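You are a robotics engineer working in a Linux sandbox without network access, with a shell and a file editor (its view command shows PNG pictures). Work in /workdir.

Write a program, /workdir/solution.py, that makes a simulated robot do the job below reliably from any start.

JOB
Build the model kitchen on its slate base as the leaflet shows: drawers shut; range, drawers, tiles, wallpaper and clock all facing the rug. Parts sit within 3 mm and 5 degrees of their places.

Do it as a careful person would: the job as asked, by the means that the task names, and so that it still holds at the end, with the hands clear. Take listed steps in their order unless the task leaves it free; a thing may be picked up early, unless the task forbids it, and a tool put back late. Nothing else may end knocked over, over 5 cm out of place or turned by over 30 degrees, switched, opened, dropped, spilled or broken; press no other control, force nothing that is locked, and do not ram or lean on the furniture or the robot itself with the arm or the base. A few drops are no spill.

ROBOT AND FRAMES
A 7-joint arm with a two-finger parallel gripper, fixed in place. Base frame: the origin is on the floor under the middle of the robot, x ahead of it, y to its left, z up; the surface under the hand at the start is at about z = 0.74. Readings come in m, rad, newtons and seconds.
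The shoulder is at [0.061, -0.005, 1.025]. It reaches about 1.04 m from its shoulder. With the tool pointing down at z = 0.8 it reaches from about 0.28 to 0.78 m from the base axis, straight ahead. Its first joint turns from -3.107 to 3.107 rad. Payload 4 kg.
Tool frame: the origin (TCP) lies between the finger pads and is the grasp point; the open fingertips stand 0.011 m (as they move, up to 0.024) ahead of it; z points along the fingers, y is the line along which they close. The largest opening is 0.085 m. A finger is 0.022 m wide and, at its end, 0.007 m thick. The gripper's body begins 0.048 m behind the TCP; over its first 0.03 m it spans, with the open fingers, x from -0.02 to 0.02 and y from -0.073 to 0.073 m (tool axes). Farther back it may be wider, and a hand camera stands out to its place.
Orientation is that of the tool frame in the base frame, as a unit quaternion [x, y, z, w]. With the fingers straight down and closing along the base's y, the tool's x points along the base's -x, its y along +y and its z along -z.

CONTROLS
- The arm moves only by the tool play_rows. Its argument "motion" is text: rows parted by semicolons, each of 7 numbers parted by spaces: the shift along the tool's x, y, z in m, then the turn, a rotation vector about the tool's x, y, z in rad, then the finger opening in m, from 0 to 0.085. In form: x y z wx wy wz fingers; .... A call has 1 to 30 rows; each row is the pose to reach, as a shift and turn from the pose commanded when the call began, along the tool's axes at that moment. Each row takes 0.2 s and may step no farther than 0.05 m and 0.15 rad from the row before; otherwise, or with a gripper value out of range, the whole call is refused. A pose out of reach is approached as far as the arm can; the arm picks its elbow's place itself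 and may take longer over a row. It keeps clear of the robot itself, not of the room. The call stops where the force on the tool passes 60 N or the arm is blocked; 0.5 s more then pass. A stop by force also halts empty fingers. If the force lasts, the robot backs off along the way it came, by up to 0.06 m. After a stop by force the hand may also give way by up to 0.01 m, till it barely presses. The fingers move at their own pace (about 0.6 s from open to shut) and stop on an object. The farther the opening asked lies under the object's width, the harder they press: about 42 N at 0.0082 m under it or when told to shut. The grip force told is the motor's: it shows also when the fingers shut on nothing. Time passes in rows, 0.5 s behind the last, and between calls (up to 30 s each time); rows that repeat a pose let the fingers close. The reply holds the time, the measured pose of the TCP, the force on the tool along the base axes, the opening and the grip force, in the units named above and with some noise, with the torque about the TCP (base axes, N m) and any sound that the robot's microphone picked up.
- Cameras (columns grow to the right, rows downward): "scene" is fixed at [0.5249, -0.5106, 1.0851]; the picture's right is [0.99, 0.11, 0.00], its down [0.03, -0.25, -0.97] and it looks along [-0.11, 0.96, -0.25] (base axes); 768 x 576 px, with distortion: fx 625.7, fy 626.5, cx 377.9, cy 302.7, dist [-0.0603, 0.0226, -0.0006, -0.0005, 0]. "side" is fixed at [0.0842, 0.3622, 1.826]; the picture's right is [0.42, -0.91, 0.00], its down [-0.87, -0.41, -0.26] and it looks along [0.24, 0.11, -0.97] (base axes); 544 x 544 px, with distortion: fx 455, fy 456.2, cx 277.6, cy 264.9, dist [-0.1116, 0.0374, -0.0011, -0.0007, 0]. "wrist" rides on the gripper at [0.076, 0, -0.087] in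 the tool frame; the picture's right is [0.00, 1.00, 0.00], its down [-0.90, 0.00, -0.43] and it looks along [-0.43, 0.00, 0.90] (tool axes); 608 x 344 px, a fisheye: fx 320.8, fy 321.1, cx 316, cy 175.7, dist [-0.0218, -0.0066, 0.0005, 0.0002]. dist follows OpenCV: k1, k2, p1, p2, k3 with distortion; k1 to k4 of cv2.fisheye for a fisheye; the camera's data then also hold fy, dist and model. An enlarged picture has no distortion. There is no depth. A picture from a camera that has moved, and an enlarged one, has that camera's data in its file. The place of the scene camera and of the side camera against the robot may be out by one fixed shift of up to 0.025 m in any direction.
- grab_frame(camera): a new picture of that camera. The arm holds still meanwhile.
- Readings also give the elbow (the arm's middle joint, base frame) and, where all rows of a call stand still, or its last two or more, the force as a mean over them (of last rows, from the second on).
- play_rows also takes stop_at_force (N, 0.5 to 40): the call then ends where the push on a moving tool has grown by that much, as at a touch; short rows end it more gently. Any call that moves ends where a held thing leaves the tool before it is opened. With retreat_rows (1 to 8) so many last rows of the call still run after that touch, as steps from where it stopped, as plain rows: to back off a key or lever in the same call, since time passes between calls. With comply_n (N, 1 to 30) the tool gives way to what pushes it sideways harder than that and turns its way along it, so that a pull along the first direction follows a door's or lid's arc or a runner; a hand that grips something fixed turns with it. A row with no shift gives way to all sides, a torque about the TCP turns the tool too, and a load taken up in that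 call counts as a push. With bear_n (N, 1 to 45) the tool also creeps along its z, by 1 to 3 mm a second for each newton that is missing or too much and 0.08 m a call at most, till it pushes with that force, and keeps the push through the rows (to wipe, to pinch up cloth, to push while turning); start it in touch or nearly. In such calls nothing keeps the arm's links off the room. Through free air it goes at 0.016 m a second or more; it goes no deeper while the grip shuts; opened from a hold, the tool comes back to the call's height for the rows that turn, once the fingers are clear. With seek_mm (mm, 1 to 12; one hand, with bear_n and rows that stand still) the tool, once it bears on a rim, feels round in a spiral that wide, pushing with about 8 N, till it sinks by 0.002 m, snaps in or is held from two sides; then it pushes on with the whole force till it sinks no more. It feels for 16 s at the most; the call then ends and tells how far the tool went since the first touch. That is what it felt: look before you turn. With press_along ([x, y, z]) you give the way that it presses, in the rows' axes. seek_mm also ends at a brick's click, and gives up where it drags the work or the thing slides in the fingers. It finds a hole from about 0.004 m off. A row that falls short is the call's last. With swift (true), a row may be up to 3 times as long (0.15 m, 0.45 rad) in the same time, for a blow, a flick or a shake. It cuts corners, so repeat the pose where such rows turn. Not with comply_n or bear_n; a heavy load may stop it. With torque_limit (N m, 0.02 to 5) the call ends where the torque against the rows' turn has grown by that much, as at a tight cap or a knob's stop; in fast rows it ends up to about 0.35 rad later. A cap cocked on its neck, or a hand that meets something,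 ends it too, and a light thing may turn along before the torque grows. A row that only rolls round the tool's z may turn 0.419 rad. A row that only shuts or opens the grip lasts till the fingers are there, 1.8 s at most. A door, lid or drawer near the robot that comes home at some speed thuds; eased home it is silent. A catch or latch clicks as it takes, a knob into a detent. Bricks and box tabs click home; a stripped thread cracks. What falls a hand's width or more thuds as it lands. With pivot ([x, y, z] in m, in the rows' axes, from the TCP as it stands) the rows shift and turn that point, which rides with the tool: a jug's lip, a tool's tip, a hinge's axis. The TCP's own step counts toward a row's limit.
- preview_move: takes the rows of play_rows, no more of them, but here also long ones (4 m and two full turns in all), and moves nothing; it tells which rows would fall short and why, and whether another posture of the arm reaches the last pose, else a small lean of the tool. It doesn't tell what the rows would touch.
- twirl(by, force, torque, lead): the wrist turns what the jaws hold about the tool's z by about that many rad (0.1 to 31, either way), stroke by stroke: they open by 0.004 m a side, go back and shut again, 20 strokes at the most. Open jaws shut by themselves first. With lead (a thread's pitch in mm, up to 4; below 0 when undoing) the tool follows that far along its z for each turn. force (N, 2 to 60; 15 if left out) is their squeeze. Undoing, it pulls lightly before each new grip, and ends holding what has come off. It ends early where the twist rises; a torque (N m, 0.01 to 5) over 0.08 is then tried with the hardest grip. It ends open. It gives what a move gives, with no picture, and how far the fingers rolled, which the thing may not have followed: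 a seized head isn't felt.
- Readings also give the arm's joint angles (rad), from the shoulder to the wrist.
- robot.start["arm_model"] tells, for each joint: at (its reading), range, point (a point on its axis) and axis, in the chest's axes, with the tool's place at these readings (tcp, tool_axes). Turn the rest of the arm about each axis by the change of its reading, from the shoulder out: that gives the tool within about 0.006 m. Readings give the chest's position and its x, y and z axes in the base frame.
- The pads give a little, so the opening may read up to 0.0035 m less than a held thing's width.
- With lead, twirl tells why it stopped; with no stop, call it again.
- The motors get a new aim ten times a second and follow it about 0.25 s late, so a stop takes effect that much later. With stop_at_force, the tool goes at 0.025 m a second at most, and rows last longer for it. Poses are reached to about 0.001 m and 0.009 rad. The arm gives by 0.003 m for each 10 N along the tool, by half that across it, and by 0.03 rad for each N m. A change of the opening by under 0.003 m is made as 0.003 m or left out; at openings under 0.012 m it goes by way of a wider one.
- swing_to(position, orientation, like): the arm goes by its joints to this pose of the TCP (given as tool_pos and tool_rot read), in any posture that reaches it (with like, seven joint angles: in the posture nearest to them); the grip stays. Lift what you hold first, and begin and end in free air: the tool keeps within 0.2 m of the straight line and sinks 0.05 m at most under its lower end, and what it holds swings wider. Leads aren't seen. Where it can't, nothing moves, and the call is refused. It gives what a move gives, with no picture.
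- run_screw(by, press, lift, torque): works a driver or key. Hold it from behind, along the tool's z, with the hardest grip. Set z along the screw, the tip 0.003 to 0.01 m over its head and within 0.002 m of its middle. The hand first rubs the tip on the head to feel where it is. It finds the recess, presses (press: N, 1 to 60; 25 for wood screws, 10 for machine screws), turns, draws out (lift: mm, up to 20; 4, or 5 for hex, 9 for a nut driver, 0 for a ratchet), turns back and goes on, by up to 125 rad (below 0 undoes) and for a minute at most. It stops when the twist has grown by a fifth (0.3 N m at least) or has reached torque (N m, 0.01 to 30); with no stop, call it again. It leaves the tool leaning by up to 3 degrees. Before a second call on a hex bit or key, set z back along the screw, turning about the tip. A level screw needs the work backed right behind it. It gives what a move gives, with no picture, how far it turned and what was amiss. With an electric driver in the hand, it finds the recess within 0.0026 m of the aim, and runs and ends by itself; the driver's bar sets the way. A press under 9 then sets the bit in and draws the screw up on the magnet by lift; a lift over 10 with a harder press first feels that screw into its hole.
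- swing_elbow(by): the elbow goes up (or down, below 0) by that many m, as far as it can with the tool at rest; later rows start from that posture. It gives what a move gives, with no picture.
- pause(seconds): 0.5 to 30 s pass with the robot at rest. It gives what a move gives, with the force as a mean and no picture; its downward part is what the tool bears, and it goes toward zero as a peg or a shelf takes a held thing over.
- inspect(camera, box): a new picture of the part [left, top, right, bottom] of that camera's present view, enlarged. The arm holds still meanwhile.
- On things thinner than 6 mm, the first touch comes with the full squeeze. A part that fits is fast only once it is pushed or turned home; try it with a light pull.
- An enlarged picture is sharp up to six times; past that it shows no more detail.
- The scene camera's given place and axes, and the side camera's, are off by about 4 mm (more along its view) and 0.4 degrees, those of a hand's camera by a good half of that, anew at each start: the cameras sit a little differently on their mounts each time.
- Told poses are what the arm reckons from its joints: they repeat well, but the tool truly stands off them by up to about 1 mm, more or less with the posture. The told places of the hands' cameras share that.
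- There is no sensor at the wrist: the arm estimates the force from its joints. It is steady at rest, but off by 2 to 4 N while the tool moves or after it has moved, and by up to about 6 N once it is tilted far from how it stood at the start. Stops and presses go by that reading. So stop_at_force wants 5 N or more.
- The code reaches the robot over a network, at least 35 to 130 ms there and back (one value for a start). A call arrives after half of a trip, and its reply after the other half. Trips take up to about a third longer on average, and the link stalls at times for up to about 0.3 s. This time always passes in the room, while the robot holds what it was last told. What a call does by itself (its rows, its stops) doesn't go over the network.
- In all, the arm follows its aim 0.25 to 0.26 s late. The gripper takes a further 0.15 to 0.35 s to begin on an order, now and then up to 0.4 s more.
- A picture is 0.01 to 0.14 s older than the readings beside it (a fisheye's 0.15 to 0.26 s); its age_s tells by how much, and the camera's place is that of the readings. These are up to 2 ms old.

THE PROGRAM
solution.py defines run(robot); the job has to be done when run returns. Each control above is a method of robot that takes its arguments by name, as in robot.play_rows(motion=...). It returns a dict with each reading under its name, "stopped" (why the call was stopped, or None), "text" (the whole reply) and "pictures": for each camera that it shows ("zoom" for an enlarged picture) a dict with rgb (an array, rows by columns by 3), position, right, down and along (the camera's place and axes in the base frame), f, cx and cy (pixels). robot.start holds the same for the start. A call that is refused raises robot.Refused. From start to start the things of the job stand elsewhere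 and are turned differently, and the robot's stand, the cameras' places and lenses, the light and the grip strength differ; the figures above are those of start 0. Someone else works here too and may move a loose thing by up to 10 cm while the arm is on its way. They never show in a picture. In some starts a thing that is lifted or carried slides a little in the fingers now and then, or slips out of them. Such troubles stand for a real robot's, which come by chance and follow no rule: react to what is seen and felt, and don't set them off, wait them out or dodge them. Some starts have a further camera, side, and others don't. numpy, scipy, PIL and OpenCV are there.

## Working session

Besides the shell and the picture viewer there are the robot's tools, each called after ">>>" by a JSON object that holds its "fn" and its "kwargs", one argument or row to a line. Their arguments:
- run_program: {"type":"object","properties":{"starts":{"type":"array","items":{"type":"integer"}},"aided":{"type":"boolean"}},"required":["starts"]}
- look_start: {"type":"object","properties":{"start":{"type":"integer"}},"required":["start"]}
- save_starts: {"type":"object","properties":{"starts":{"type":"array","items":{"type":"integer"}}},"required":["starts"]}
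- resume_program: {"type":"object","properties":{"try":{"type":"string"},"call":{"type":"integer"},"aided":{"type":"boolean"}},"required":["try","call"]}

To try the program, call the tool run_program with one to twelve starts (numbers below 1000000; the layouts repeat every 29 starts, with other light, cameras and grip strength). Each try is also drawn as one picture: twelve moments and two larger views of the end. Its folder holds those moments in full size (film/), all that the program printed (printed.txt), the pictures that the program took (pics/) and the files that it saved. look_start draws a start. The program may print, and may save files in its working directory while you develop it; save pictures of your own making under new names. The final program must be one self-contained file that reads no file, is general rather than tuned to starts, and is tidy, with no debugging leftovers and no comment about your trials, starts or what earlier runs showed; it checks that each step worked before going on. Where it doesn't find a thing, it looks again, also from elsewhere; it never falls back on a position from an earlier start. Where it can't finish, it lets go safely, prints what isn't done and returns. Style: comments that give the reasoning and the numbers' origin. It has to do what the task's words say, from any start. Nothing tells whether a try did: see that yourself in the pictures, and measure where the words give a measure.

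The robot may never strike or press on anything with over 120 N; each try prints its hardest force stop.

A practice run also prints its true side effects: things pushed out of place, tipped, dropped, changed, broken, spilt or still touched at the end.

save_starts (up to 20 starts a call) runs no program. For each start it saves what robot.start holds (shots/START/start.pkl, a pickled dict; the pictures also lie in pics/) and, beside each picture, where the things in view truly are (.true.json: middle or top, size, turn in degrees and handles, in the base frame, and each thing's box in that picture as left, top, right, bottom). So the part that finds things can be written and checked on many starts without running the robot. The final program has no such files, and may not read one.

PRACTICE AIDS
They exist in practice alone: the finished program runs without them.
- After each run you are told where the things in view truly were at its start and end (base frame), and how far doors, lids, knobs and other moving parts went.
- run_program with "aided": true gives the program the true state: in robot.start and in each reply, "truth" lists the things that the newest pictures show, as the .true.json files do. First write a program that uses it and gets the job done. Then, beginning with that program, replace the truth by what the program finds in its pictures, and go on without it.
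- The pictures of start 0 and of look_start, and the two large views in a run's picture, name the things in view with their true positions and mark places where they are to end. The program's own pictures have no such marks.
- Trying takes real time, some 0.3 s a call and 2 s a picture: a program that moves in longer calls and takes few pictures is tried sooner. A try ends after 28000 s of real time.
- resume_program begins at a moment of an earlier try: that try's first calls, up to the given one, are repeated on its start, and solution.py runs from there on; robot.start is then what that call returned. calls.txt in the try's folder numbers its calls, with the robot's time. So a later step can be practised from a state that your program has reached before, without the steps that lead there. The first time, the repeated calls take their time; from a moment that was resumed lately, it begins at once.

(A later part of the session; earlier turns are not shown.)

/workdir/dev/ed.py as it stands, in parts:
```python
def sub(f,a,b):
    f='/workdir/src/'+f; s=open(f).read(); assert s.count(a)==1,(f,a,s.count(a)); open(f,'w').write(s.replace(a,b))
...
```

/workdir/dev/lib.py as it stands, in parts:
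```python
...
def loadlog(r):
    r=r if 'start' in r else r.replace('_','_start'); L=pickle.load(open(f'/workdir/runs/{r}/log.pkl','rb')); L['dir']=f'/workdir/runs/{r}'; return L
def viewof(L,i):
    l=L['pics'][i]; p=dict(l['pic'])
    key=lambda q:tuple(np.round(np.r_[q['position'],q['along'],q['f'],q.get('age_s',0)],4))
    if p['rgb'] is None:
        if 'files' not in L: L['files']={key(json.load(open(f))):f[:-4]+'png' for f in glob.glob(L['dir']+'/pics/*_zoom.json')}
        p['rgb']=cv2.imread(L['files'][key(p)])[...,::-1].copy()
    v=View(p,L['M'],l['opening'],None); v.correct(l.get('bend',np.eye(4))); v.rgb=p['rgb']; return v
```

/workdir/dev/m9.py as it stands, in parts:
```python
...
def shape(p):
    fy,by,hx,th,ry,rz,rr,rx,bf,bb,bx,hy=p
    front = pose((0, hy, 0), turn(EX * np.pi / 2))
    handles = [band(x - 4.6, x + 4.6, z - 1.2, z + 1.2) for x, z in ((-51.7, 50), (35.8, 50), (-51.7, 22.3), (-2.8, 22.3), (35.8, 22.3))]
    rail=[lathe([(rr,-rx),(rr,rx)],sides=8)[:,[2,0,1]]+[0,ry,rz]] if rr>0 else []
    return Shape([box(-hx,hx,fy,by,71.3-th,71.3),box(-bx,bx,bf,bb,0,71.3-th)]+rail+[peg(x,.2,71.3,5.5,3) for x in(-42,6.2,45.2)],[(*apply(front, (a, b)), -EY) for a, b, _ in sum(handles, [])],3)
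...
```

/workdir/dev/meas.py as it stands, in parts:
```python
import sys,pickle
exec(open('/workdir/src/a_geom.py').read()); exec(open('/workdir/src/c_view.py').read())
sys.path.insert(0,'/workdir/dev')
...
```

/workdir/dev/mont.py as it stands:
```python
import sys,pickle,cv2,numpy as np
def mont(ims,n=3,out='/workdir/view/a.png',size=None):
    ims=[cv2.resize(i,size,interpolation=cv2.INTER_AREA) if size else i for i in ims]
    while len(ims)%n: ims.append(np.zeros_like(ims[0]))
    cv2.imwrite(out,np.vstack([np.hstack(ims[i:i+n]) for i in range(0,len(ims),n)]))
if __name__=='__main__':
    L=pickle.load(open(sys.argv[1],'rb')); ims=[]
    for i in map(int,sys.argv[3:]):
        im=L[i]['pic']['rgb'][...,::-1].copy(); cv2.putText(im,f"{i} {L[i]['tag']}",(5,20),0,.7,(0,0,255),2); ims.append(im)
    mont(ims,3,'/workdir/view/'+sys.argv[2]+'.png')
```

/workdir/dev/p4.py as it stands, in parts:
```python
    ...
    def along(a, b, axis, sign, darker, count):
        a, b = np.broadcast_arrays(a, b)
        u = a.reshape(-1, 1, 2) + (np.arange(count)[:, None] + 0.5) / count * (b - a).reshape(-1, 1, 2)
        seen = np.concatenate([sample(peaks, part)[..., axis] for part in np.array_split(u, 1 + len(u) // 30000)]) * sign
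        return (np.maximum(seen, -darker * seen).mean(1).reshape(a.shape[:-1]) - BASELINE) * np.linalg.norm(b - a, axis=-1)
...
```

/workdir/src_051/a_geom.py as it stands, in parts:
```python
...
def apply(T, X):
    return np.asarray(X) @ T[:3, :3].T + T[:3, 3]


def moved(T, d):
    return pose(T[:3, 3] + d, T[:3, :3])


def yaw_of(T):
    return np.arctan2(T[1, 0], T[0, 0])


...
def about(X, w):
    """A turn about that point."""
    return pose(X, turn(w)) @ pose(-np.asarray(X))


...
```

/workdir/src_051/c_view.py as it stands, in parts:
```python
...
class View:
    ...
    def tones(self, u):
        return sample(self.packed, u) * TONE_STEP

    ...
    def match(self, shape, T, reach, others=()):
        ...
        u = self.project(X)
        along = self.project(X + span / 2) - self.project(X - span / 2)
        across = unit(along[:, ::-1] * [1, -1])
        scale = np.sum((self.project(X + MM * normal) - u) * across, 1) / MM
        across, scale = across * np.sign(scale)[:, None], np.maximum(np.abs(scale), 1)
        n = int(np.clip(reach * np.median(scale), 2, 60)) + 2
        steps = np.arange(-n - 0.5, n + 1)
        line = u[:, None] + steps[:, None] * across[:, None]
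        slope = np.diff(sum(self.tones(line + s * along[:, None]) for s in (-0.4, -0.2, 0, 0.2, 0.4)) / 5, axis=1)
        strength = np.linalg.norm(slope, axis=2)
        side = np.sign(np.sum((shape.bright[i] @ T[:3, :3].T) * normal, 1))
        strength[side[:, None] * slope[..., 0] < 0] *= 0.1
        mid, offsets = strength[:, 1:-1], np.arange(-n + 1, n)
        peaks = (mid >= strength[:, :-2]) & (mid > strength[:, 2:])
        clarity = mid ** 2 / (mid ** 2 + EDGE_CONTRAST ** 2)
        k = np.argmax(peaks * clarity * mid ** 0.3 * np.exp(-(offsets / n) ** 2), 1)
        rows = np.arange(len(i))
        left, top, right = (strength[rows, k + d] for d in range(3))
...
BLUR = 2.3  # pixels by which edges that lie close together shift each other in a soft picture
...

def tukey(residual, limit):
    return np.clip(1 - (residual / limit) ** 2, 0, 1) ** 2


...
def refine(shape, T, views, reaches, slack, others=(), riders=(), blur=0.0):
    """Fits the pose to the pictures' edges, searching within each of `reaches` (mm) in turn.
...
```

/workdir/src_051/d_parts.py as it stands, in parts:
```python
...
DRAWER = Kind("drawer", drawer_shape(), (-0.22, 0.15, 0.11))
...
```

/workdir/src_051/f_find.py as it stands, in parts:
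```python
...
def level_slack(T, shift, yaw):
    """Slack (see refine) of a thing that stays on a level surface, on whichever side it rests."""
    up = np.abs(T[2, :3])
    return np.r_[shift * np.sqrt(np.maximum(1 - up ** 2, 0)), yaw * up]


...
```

View /workdir/view/a.png

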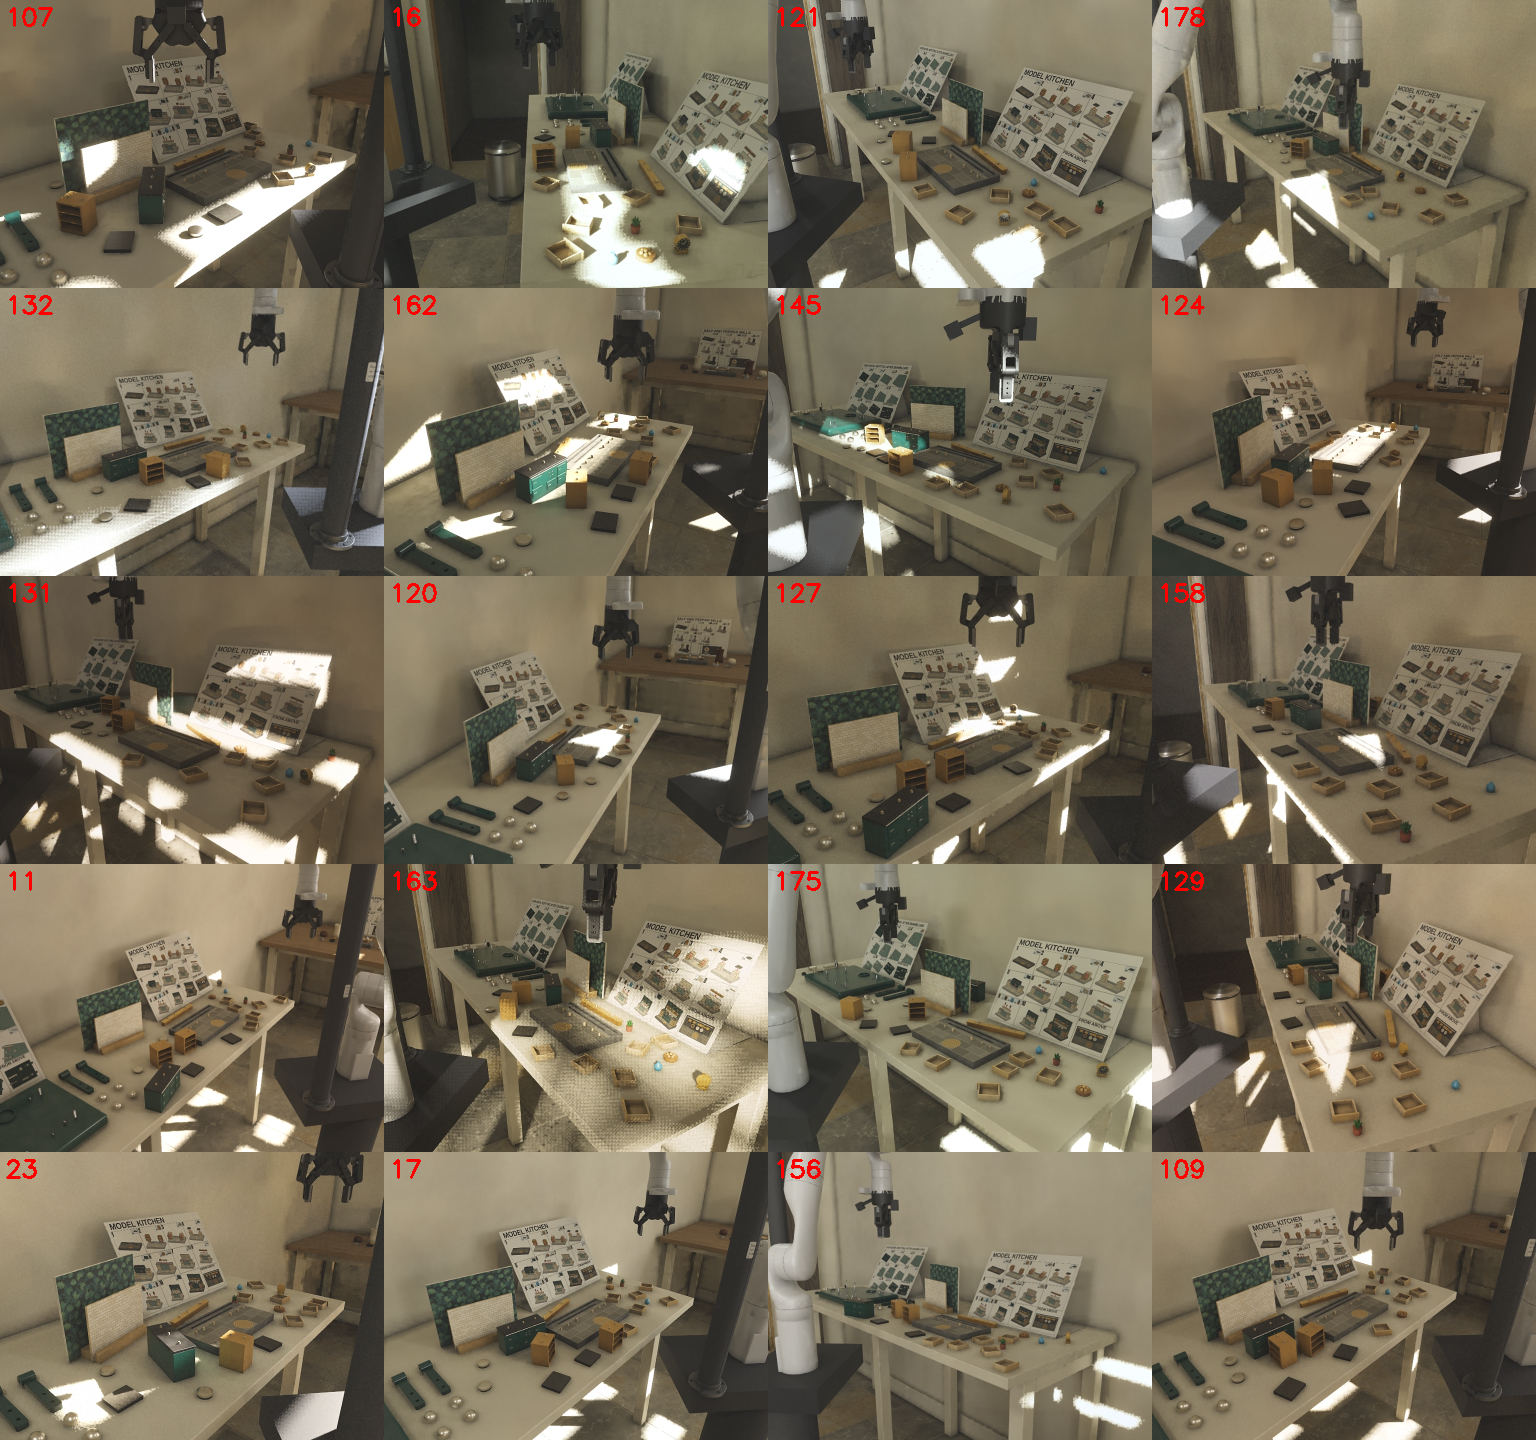

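```bash
cd /workdir && sed -n 130,364p src/i_hand.py; cat dev/offline.py; grep -n "def loadlog" -A14 dev/lib.py; grep -n "def viewof" -A12 dev/lib.py
```

```text
            views.append(self.view_of(thing))
            last = self.fit(thing, views[-1:])
            if last.share < SEEN or apart(last.T, thing.T)[0] > 3 * MM:
                raise Lost(thing, "has been moved")
            thing.T = self.fit(thing, views).T
            if height is not None:
                self.enter(moved(thing.T @ G, EZ * height), **({} if height else {"stop_at_force": TOUCH}))

    def take(self, thing, plan):
        grasp = plan.grasp
        self.reach_for(thing, plan)
        self.arm.set_grip(grasp.width - SQUEEZE)
        log("  gripped", round(self.arm.opening / MM, 1), grasp.width / MM, self.arm.reply["grasp_force"], self.arm.force)  # DEV
        if not -3.5 * MM < self.arm.opening - grasp.width < 3.5 * MM + 0.04 * abs(grasp.skew):
            raise Lost(thing, "is not in the fingers", True)
        hold = inv(aligned(grasp).G)
        if not grasp.skew:  # it still stands on the table, which fixes its height and tilt; the pads have centred it
            view = self.view_of(thing)
            closing = view.tool[:3, 1] * [1, 1, 0]
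            fit = self.fit(thing, [view], moved(thing.T, closing * ((view.tool - thing.T @ grasp.G)[:3, 3] @ closing)))
            if fit.share < SEEN:
                raise Lost(thing, "has tipped in the fingers", True)
            hold = inv(view.tool) @ fit.T
        self.world.things.remove(thing)
        self.held, self.hold, self.width, self.way_back, self.trace = thing, hold, grasp.width, [], thing.shape
        # A drawer whose back is still in a carcass would lift that too.
        hooks = [other for other in self.world.all(CARCASS)
                 if thing.kind is DRAWER and gap(thing.shape, moved(thing.T, 2 * LIFT), *other.body, 0) < -MM]
        for carcass in hooks[:1]:
            inside = apply(inv(carcass.T) @ thing.T, thing.shape.corners)[:, 1].max() - carcass.shape.lo[1]
            log("  unhook", inside / MM)  # DEV
            self.move([moved(self.arm.aim, -carcass.T[:3, 1] * (inside + 0.012))], stride=0.005)
        on_pegs = lowest([thing.body]) > TABLE + 5 * MM
        self.move([moved(self.arm.aim, LIFT * (1 + 2 * abs(grasp.skew) + on_pegs))], pressing=bool(grasp.skew))
        if grasp.skew or hooks:
            view = self.held_view()
            fit = self.seek_hold(thing.shape, view, hold, (-8, -4, 0, 4), 0.04)
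            log("  turned", round(fit.share, 2), round(self.arm.opening / MM, 1))  # DEV
            # A heavy part turns flat against the pads only as it is brought upright. Until then it is taken to be as planned.
            if fit.share < 0.6 or self.arm.opening > grasp.width + MM:
                return
            self.hold = fit.T
        self.trace = traced(thing.shape, view.tool @ self.hold, view, self.world.bodies())

    def held_view(self):
        shape = self.held.shape
        view = self.arm.picture(apply(self.arm.tool @ self.hold, shape.middle), min(shape.radius + 0.012, 0.12))
        if not self.holding():
            raise Trouble(f"the {self.held.kind.name} has slipped out of the fingers")
        return view

    def seek_hold(self, shape, view, hold, slides, rocking=0.0):
        """The best fit in the tool frame, after sliding by about one of `slides` (mm) and turning either way."""
        twists = spaced(15 * DEG, min(5 * DEG, 4 * MM / shape.radius))
        tries = [moved(spin(EY * twist) @ hold, EZ * slide * MM) for slide in slides for twist in twists[np.argsort(np.abs(twists))]]
        slack, others = pad_slack(hold, 2 * MM, 0.04) + rocking * np.r_[0.02 * np.abs(hold[1, :3]), np.abs(hold[0, :3])], self.world.bodies()
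        fit = max((refine(shape, view.tool @ T, [view], (2, 1.5, 1, 0.6, 0.4, 0.4), slack, others) for T in tries), key=lambda fit: fit.share)
        SAVED[-1].setdefault("fits", []).append((self.held.kind.name, fit.T))  # DEV
        return fit._replace(T=inv(view.tool) @ fit.T)

    def check_hold(self):
        """Notices whether the held thing has slid in the fingers, and by how much."""
        view = self.held_view()
        still = refine(self.trace, view.tool @ self.hold, [view], (0.4,), pad_slack(self.hold, 0.1 * MM, 0.001), self.world.bodies())
        log(f"  held#{len(SAVED) - 1} {still.share:.2f}")  # DEV
        if still.share < 0.6:
            slid = self.seek_hold(self.trace, view, self.hold, np.arange(-5, 13, 2.5))
            if slid.share > max(still.share + 0.15, 0.6):
                D = slid.T @ inv(self.hold)  # DEV
                log(f"SLID {slid.share:.2f}", D[:3, 3] / MM, turn_of(D) / DEG)  # DEV
                self.hold = slid.T
            elif still.share < 0.45:
                self.trace = None
                raise Trouble(f"the {self.held.kind.name} does not show in the fingers")

    def steer(self, T, **options):
        """Moves the held thing to that pose, counting from where it is measured to be."""
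        now = self.arm.tool @ self.hold
        small = apart(now, T)[1] < 0.008  # the arm would leave out such a turn
        aim = moved(self.arm.aim, T[:3, 3] - now[:3, 3]) if small else T @ inv(self.hold)
        self.mind_hand(aim)
        self.enter(aim, **options)

    def mind_hand(self, T):
        """A part that has slid in the fingers can call for a pose of the hand that was not planned for."""
        body = [(hand(self.arm.opening), T)]
        if min(lowest(body) - TABLE, self.world.clearance(body, 0)) < -GRAZE:
            raise Trouble(f"the {self.held.kind.name} sits too badly in the fingers")

    def square_up(self, T):
        """Steers to that pose with the last half degree put right too, by turning farther off and back."""
        for _ in range(2):
            w = turn_of(inv(T) @ self.arm.tool @ self.hold) * [1, 0, 1]
            if np.linalg.norm(w) > 0.004:
                self.steer(T @ spin(unit(w) * 0.025))
            self.steer(T)

    def error(self, T):
        """How far the held thing is from that pose."""
        return (self.arm.tool @ self.hold)[:3, 3] - T[:3, 3]

    def feel_in(self, T, depth, offsets):
        """Lowers the held thing to T, `depth` under the rim of its socket; if it stands on that, it hops to the next offset.

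        The arm is soft, so it presses with 15 N at most.
        """
        up = self.arm.aim
        down = moved(up, -self.error(T) - EZ * 0.5 * MM)
        self.mind_hand(moved(down, EZ * depth / 3))
        self.way_back.append(up)
        for k, offset in enumerate(offsets):
            hop = [moved(up, offsets[k - 1]), moved(up, offset)] if k else []
            self.move(hop + [moved(down, offset)], stride=0.004, pressing=True)
            self.arm.pause()
            log("  feel", offset / MM, self.error(T) @ T[:3, :3] / MM, self.arm.force)  # DEV
            if self.error(T)[2] < depth / 2:
                return
        raise Trouble(f"the {self.held.kind.name} does not go into its place")

    def release(self, opening):
        thing, self.held = self.held, None
        thing.T = self.arm.tool @ self.hold
        self.world.things.append(thing)
        self.arm.set_grip(opening)

    def rise(self, thing):
        """Lifts the open hand off the thing; returns views of it from on the way."""
        views, self.way_back = [], []
        for height in (0.035, 0.05):
            self.move([moved(self.arm.aim, EZ * height)])
            views.append(self.view_of(thing))
        return views

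    def withdraw(self, thing, T):
        """Takes the hand away, and measures how the thing has come to rest."""
        fit = self.fit(thing, self.rise(thing), T, (4, 3) + CLOSE_FIT)
        if fit.share < SEEN:
            raise Lost(thing, "did not stay where it was put", True)
        thing.T = fit.T

    def set_down(self, T, opening):
        thing = self.held
        self.arm.tag = "stage"  # DEV
        self.go(moved(T @ inv(self.hold), EZ * 0.025))
        for height in (0.012, 0.005):
            self.check_hold()
            self.steer(moved(T, EZ * height))
        self.steer(T, pressing=True, stride=0.005)
        self.arm.pause()
        log("  lowered", self.error(T) / MM, self.arm.force)  # DEV
        self.release(opening)
        self.withdraw(thing, moved(T, EZ * (TABLE - lowest([(thing.shape, T)]))))

    def let_down(self, T):
        """Lowers the hand from that pose until it, or what it holds, touches the table, and lets go."""
        thing, opening = self.held, min(self.arm.opening + 0.012, WIDE_OPEN)
        log("let down", thing.kind.name)  # DEV
        self.go(T)
        down = lowest([(hand(opening), T), (hand(self.arm.opening), T)]) - TABLE - TIP_CLEARANCE
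        self.arm.follow([moved(T, EZ * -down)], 0.002, stop_at_force=TOUCH)
        self.release(opening)
        self.way_back = []
        self.move([moved(self.arm.aim, EZ * 0.06)])
        raise Lost(thing, "has been let down as it hung", True)

    def free_spots(self, thing, rest):
        """Places on the table with room for the thing, the roomiest and handiest first; its front faces the robot."""
        found = []
        for x, y in itertools.product(np.arange(-0.4, 0.4, 0.02), np.arange(-0.16, 0.2, 0.02)):
            X = apply(self.base.T, (x, y, -BASE_HEIGHT))
            T = flat(*X, polar(pose(X))[0] - np.pi / 2) @ rest
            if self.world.inland(apply(T, thing.shape.corners)).min() > 0:
                room = self.world.clearance([(thing.shape, T)], 0.04, [thing])
                if room > 8 * MM and all(gap(thing.shape, T, *body, 0.02) >= 0.02 for body in self.reserved):
                    room += 0.4 * gap(thing.shape, T, *self.base.body, 0.08)  # the hand works round the base
                    found.append((abs(polar(T)[1] - 0.52) + 0.2 * np.linalg.norm(X - thing.centre) - 10 * room, T))
        spots = []
        for _, T in sorted(found, key=lambda entry: entry[0]):
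            if len(spots) < 5 and all(apart(T, other)[0] > 0.05 for other in spots):
                spots.append(T)
        return spots

    def nudge(self, thing):
        """Drags a thing that leaves the fingers no room into the open, by pressing their shut tips on its top."""
        def room(shift, rise, limit):
            return self.world.clearance([(thing.shape, moved(thing.T, shift + EZ * rise))], limit, [thing])

        shifts = [turn(EZ * a) @ EX * 0.035 for a in self.world.random.uniform(0, 1) + np.arange(12) * np.pi / 6]
        blocked = min(room(0, 3 * MM, 3 * MM), 0) - 1.5 * MM
        shifts = [shift for shift in shifts if all(room(s * shift, 3 * MM, 3 * MM) > blocked for s in (0.2, 0.4, 0.7, 1))]
        shifts.sort(key=lambda shift: -room(shift / 2, 0.015, 0.015) - room(shift, 0.015, 0.015) - min(self.world.inland(thing.centre + shift), 0.05))
        top = np.r_[thing.centre[:2], apply(thing.T, thing.shape.corners)[:, 2].max() + 6 * MM]
        for shift, k in itertools.product(shifts[:4], np.argsort(np.hypot(GAZES[:, 3], GAZES[:, 4]))[:700]):
            R = turn(EZ * polar(thing.T)[0]) @ GAZE_AXES[k]
            T = pose(top - R[:, 2] * fingertip(0), R)
            if joints(T) is None or self.world.clearance([(hand(0), T)], 3 * MM, [thing]) < 2 * MM:
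                continue
            while (space := gap(hand(0), T, *thing.body, 0.01)) > 0.2 * MM and lowest([(hand(0), T)]) > TABLE:
                T = moved(T, EZ * -space)
            T = moved(T, EZ * -NUDGING_PRESS)
            way = [moved(T, d) for d in (EZ * 0.05, EZ * 0.015, 0, shift / 2, shift, shift + EZ * 0.05)]
            hands = [(hand(0), U) for U in way]
            if all(joints(U) is not None for U in way) and lowest(hands) > TABLE + MM and self.world.clearance(hands, 2 * MM, [thing]) > 1.2 * MM:
                log("nudge", thing.kind.name, shift / MM, R[:, 2])  # DEV
                self.arm.grip = 0.0
                self.go(way[0])
                self.move(way[1:2])
                self.move(way[2:5], stride=0.004, pressing=True)
                self.move(way[5:])
                thing.T = moved(thing.T, shift)
                raise Lost(thing, "has been nudged", True)
        raise Trouble(f"no way to take the {thing.kind.name}")

    def put_aside(self):
        """Sets the held thing down on the table: the right way up if that can be done, else as it hangs in the fingers."""
        thing, grasp = self.held, Grasp(0, inv(self.hold), None, self.arm.opening, (), 0)
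        if not self.trace:
            self.climb(SWAY)
        thing.T, yaws = self.arm.tool @ self.hold, np.array([0, 1, -1, 2, -2, 3, -3, 4]) * np.pi / 4
        rest = max(thing.kind.rests, key=lambda rest: rest[2, :3] @ thing.T[2, :3] + 0.5 * rest[2, 2])
        spots = self.free_spots(thing, rest)
        for spot in spots if self.trace else ():
            poses = [about(spot[:3, 3], EZ * yaw) @ spot for yaw in yaws]
            poses = [T for T in poses if self.world.clearance([(thing.shape, T)], 0.01) > 5 * MM]
            _, T, opening = easiest(self.world, thing, poses, grasp, grasp.width + np.array([0.012, 0.006]), STRAIGHT_UP)
            if T is not None:
                return self.set_down(T, opening)
        here = [pose(thing.centre)] * int(self.world.inland(thing.centre) > thing.shape.radius)
        for yaw, spot in itertools.product(yaws, here + spots):
            T = about(spot[:3, 3], EZ * yaw) @ moved(self.arm.tool, spot[:3, 3] - thing.centre)
            T = moved(T, EZ * (TABLE - lowest(self.load_at(T))))
            bodies = [body for rise in (0, 0.03, 0.06) for body in self.load_at(moved(T, EZ * rise))]
            if strain(T) + strain(moved(T, EZ * 0.06)) < np.inf and self.world.clearance(bodies, 0.012) > 0.01:
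                return self.let_down(moved(T, EZ * (0.01 + SWAY)))
        raise Trouble(f"no room to set the {thing.kind.name} down")
exec(open('/workdir/dev/head.py').read().replace("START=int(os.getcwd().split('start')[-1]); LOG=open('log.txt','w')","START=0; LOG=sys.stdout"))
class Fake:
    Refused=Exception; start=None
def load(path):
    b=restore(Builder,Fake(),path); ROBOT.clear()
    feet=np.vstack([apply(T,s.corners) for s,T in b.world.bodies(*b.world.all(STAND))]); b.world.table=ConvexHull(feet[feet[:,2]<TABLE+0.01,:2]).equations
    return b
def fill(b,n):
    "pretend place n is built"
    p=PLACES[n]; t=next(t for t in b.world.all(p.kind) if t.place is None); t.T=b.base.T@p.T; t.place=n
31:def loadlog(r):
32-    r=r if 'start' in r else r.replace('_','_start'); L=pickle.load(open(f'/workdir/runs/{r}/log.pkl','rb')); L['dir']=f'/workdir/runs/{r}'; return L
33-def viewof(L,i):
34-    l=L['pics'][i]; p=dict(l['pic'])
35-    key=lambda q:tuple(np.round(np.r_[q['position'],q['along'],q['f'],q.get('age_s',0)],4))
36-    if p['rgb'] is None:
37-        if 'files' not in L: L['files']={key(json.load(open(f))):f[:-4]+'png' for f in glob.glob(L['dir']+'/pics/*_zoom.json')}
38-        p['rgb']=cv2.imread(L['files'][key(p)])[...,::-1].copy()
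39-    v=View(p,L['M'],l['opening'],None); v.correct(l.get('bend',np.eye(4))); v.rgb=p['rgb']; return v
33:def viewof(L,i):
34-    l=L['pics'][i]; p=dict(l['pic'])
35-    key=lambda q:tuple(np.round(np.r_[q['position'],q['along'],q['f'],q.get('age_s',0)],4))
36-    if p['rgb'] is None:
37-        if 'files' not in L: L['files']={key(json.load(open(f))):f[:-4]+'png' for f in glob.glob(L['dir']+'/pics/*_zoom.json')}
38-        p['rgb']=cv2.imread(L['files'][key(p)])[...,::-1].copy()
39-    v=View(p,L['M'],l['opening'],None); v.correct(l.get('bend',np.eye(4))); v.rgb=p['rgb']; return v
```

```bash
cd /workdir && python3 - <<'E'
import cv2,numpy as np,glob
for n in (107,16,121,178,132,162,145,124,120,127,158,163,129,160):
    w=cv2.imread(f'shots/{n}/pics/000_wrist.png')[...,::-1]; g=w.mean(2); m=cv2.erode((g>np.percentile(g,99.5)-12).astype(np.uint8),np.ones((5,5)))>0
    print(n,w[m].mean(0).round(),w[m].std(0).round(1),np.percentile(g,50).round()) if m.any() else print(n,'-')
exec(open('/workdir/dev/lib.py').read())
L=loadlog('051_67'); v=viewof(L,65); print(v.rgb[50:60,200:300].reshape(-1,3).mean(0),v.rgb[50:60,200:300].reshape(-1,3).std(0))
print(v.rgb[330,150:215:2,1])
E
ls -d runs/*_start16 runs/*_start45; for d in runs/04*_start16 runs/05*_start16; do grep -c BUILT $d/log.txt; done
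```

```text
107 [254. 254. 254.] [1.3 1.3 1.5] 77.0
16 [250. 249. 246.] [2.9 3.2 5.1] 92.0
121 [242. 246. 248.] [1.8 1.8 1.8] 92.0
178 [255. 255. 255.] [0.5 0.5 1. ] 94.0
132 [254. 254. 254.] [0.9 0.9 1.5] 92.0
162 [245. 243. 239.] [3.1 3.1 3.3] 93.0
145 [255. 255. 254.] [0.6 0.6 1.4] 103.0
124 [254. 254. 254.] [1.3 1.  2.3] 93.0
120 [254. 254. 254.] [1.5 1.4 1.4] 99.0
127 [254. 254. 254.] [1.3 1.3 1.9] 107.0
158 [254. 250. 243.] [1.2 2.9 3.4] 97.0
163 [255. 255. 251.] [0.5 0.5 6.3] 104.0
129 [254. 254. 254.] [0.9 1.4 2. ] 125.0
160 [254. 254. 254.] [0.8 0.8 0.9] 136.0
[254.65 254.64 254.65] [0.62 0.62 0.61]
[255 255 183 155 149 141 140 140 136 132 132 128 127 125 123 124 121 120 121 119 118 119 117 116 113 114 114 113 115 115 117 118 121]
runs/012_start16
runs/015_start16
runs/017_start16
runs/021_start16
runs/047_start16
runs/050_start45
19grep: runs/05*_start16/log.txt: No such file or directory
```

```bash
cd /workdir && python3 - <<'E'
exec(open('/workdir/dev/ed.py').read())
sub('c_view.py',"""        slope = np.diff(sum(self.tones(line + s * along[:, None]) for s in (-0.4, -0.2, 0, 0.2, 0.4)) / 5, axis=1)
""","""        tones = sum(self.tones(line + s * along[:, None]) for s in (-0.4, -0.2, 0, 0.2, 0.4)) / 5
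        # Where sunlight leaves the picture blank, an edge that does not show says little against the thing.
        length *= 1 - 0.8 * burnt(tones).min(1)
        slope = np.diff(tones, axis=1)
""")
sub('c_view.py',"""def tukey(residual, limit):""",'''def burnt(tones):
    """How far tones are burnt out: the cameras' white lies at grey levels of 240 to 255, and the table in the shade under 150."""
    return np.clip((np.exp(tones[..., 0]) - 12 - 222) / 15, 0, 1)


def tukey(residual, limit):''')
E
cat > dev/s2.py <<'E'
exec(open('/workdir/dev/lib.py').read())
L=loadlog('051_67')
T0=dict(L['pics'][65]['fits'])['drawer']
V=[viewof(L,i) for i in (65,66,67)]
T0=refine(DRAWER.shape,T0,V,CLOSE_FIT,level_slack(T0,3*MM,0.06),blur=BLUR); print('ref',T0.share,T0.length,apply(T0.T,DRAWER.shape.middle),yaw_of(T0.T)/DEG); T0=T0.T
X=apply(T0,DRAWER.shape.middle)
for ids in ((46,47),(59,60),(65,),(66,),(67,),(46,),(47,)):
    V=[viewof(L,i) for i in ids]; out=[]
    for way in (0,1,2,3):
        res=[]
        for dx,dy in itertools.product((-3,0,3),repeat=2):
            T=moved(about(X,EZ*way*np.pi/2)@T0,np.array([dx,dy,0])*MM)
            f=refine(DRAWER.shape,T,V,(4,3)+CLOSE_FIT,level_slack(T,3*MM,0.06),blur=BLUR)
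            m=refine(DRAWER.marks,f.T,V,(0.8,),level_slack(f.T,0.2*MM,0)).share
            res.append((round(f.share,2),round(m,2),round(f.evidence*1000),tuple(((apply(f.T,DRAWER.shape.middle)-X)[:2]/MM).round(1).tolist())))
        res.sort(reverse=True); print(ids,way,[tuple(map(lambda x:x if isinstance(x,tuple) else float(x),r)) for r in res[:1]+res[-1:]],sum(r[0]>res[0][0]-0.03 for r in res))
E
python3 dev/s2.py; grep -n "marks" src/*.py | head -20
```

```text
ref 0.6983492140927382 0.8274319377596276 [0.56 0.13 0.75] 34.46424794176376
(46, 47) 0 [(0.67, 0.77, 148.0, (0.1, -0.0)), (0.51, 0.3, 51.0, (-2.8, -2.0))] 6
(46, 47) 1 [(0.46, 0.14, 31.0, (1.7, -0.2)), (0.28, 0.2, -71.0, (-1.6, 1.5))] 5
(46, 47) 2 [(0.5, 0.11, 49.0, (0.2, 0.0)), (0.46, 0.08, 39.0, (-1.5, 2.4))] 5
(46, 47) 3 [(0.47, 0.2, 29.0, (-0.9, -2.1)), (0.28, 0.34, -64.0, (-1.3, -0.1))] 2
(59, 60) 0 [(0.73, 0.83, 180.0, (0.1, 0.1)), (0.52, 0.35, 56.0, (-3.4, -2.3))] 6
(59, 60) 1 [(0.48, 0.23, 37.0, (-0.2, -1.4)), (0.27, 0.22, -75.0, (-1.6, 1.8))] 5
(59, 60) 2 [(0.51, 0.1, 55.0, (0.1, 0.1)), (0.47, 0.11, 43.0, (-1.5, 2.5))] 5
(59, 60) 3 [(0.49, 0.17, 41.0, (-0.8, -1.9)), (0.26, 0.4, -69.0, (-1.4, 0.6))] 2
(65,) 0 [(0.81, 0.61, 126.0, (-0.2, 0.0)), (0.55, 0.27, 50.0, (2.4, 1.7))] 6
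(65,) 1 [(0.5, 0.09, 28.0, (2.0, -0.1)), (0.44, 0.1, 11.0, (-2.1, 0.7))] 5
(65,) 2 [(0.75, 0.24, 90.0, (0.2, -0.5)), (0.48, 0.15, 24.0, (2.7, 1.2))] 3
(65,) 3 [(0.59, 0.52, 52.0, (1.5, -0.4)), (0.36, 0.23, -10.0, (-2.0, 0.7))] 4
(66,) 0 [(0.81, 0.84, 112.0, (0.1, -0.0)), (0.54, 0.41, 27.0, (2.5, -3.5))] 3
(66,) 1 [(0.54, 0.2, 35.0, (1.4, -0.5)), (0.42, 0.43, 4.0, (4.8, -3.3))] 4
(66,) 2 [(0.72, 0.55, 100.0, (2.6, 1.9)), (0.52, 0.17, 39.0, (-2.2, 3.4))] 5
(66,) 3 [(0.55, 0.03, 30.0, (-2.2, -3.0)), (0.4, 0.26, 0.0, (4.8, -3.2))] 1
(67,) 0 [(0.68, 0.34, 68.0, (-0.2, 0.5)), (0.44, 0.14, 11.0, (-2.6, 4.0))] 5
(67,) 1 [(0.51, 0.16, 31.0, (4.0, 1.8)), (0.3, 0.09, -29.0, (-1.4, 3.1))] 1
(67,) 2 [(0.6, 0.32, 42.0, (0.4, -0.4)), (0.45, 0.12, 15.0, (1.4, 3.7))] 2
(67,) 3 [(0.54, 0.19, 41.0, (4.0, 1.8)), (0.24, 0.17, -41.0, (-0.8, 1.1))] 1
(46,) 0 [(0.65, 0.75, 57.0, (-0.1, 0.7)), (0.45, 0.41, 8.0, (-3.2, -1.5))] 6
(46,) 1 [(0.5, 0.05, 23.0, (1.7, -0.1)), (0.31, 0.45, -29.0, (1.6, 5.4))] 2
(46,) 2 [(0.55, 0.06, 29.0, (0.8, -0.7)), (0.47, 0.31, 23.0, (1.3, 4.0))] 6
(46,) 3 [(0.4, 0.42, 1.0, (1.7, 5.4)), (0.24, 0.07, -32.0, (-0.5, 0.5))] 3
(47,) 0 [(0.82, 0.85, 135.0, (0.0, -0.1)), (0.46, 0.25, 24.0, (-2.2, 3.2))] 6
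(47,) 1 [(0.52, 0.26, 33.0, (-0.3, -1.7)), (0.39, 0.3, -5.0, (-0.4, 1.5))] 1
(47,) 2 [(0.63, 0.14, 70.0, (0.0, -0.1)), (0.57, 0.13, 37.0, (4.2, -6.2))] 5
(47,) 3 [(0.52, 0.19, 33.0, (-1.0, -2.2)), (0.32, 0.42, -25.0, (-1.0, -0.3))] 2
src/d_parts.py:100:    def marks(self):
src/i_hand.py:90:        """The share of the thing's front and back marks that show as they should at that pose."""
src/i_hand.py:91:        share = refine(thing.kind.marks, T, views, (0.8,), level_slack(T, 0.2 * MM, 0), self.world.bodies(thing)).share
src/i_hand.py:92:        log(f"  marks {share:.2f}") if thing.kind.turns == 1 else None  # DEV
```

```bash
cd /workdir && sed -n 85,112p src/d_parts.py; cat > dev/s3.py <<'E'
exec(open('/workdir/dev/lib.py').read())
L=loadlog('051_67')
V=[viewof(L,i) for i in (46,47)]
b0=burnt
for on in (0,1):
    burnt=(lambda t:b0(t)*on)
    for n,T in L['pics'][47]['fits']:
        f=refine(DRAWER.shape,T,V,CLOSE_FIT,level_slack(T,3*MM,0.06),blur=BLUR)
        print(on,n,yaw_of(T)/DEG,f.share,f.length,refine(DRAWER.marks,f.T,V,(0.8,),level_slack(f.T,0.2*MM,0))[1:])
E
python3 dev/s3.py
```

```text
class Kind:
    """A sort of thing: its shape, its tones against the table's, and how often it looks the same in a turn."""

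    def __init__(self, name, shape, colours=(0, 0, 0), turns=1, lying=None):
        self.name, self.shape, self.colours, self.turns = name, shape, np.atleast_2d(colours), turns
        self.lying = self.colours if lying is None else np.array(lying)  # its tones once it has fallen over
        self.upright = flat(0, 0, -shape.lo[2])
        self.core = (shape.p[shape.sharp].min(0) + shape.p[shape.sharp].max(0)) / 2  # the middle, not counting leaves and scones

    def tones(self, T):
        return self.colours if T[2, 2] > 0.9 else self.lying

    def marks(self):
        """The edges that tell its front from its back: those that a half turn does not bring onto others."""
        p = self.shape.p
        return self.shape.weighted(1 * ((cKDTree(p * [-1, -1, 1]).query(p)[0] > 2.6 * MM) | self.shape.bright.any(1)))

    def rests(self):
        """The ways in which it can lie on a level surface, from upright to upside down."""
        faces, middle, poses = ConvexHull(self.shape.corners).equations, self.core, [self.upright]
        for down in {ROUND: (EY,), 2: (EY, EX), 1: (EY, -EY, EX, -EX)}[self.turns] + (EZ,):
            # It lies on the face of its hull that is under its middle.
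            *normal, offset = min(faces[faces[:, :3] @ down > 0.1], key=lambda f: -(f[:3] @ middle + f[3]) / (f[:3] @ down))
            R = Rotation.align_vectors([-EZ, np.cross(down, EZ) + EX * down[2]], [normal, np.cross(down, EZ) + EX * down[2]], [1e3, 1])[0].as_matrix()
0 drawer 34.575059173581195 0.40707416216752296 0.851637863720107 (np.float64(0.07909623615640936), np.float64(0.057693039856576867))
0 drawer -145.40843477492032 0.3318119907073146 0.8512913301263123 (np.float64(0.31296658747244455), np.float64(0.05746637383012285))
1 drawer 34.575059173581195 0.5518405314384406 0.617119692243629 (np.float64(0.1445520924073624), np.float64(0.02969032137502369))
1 drawer -145.40843477492032 0.4608569920209199 0.6018199376610609 (np.float64(0.37784224009045564), np.float64(0.04148003691321171))
```

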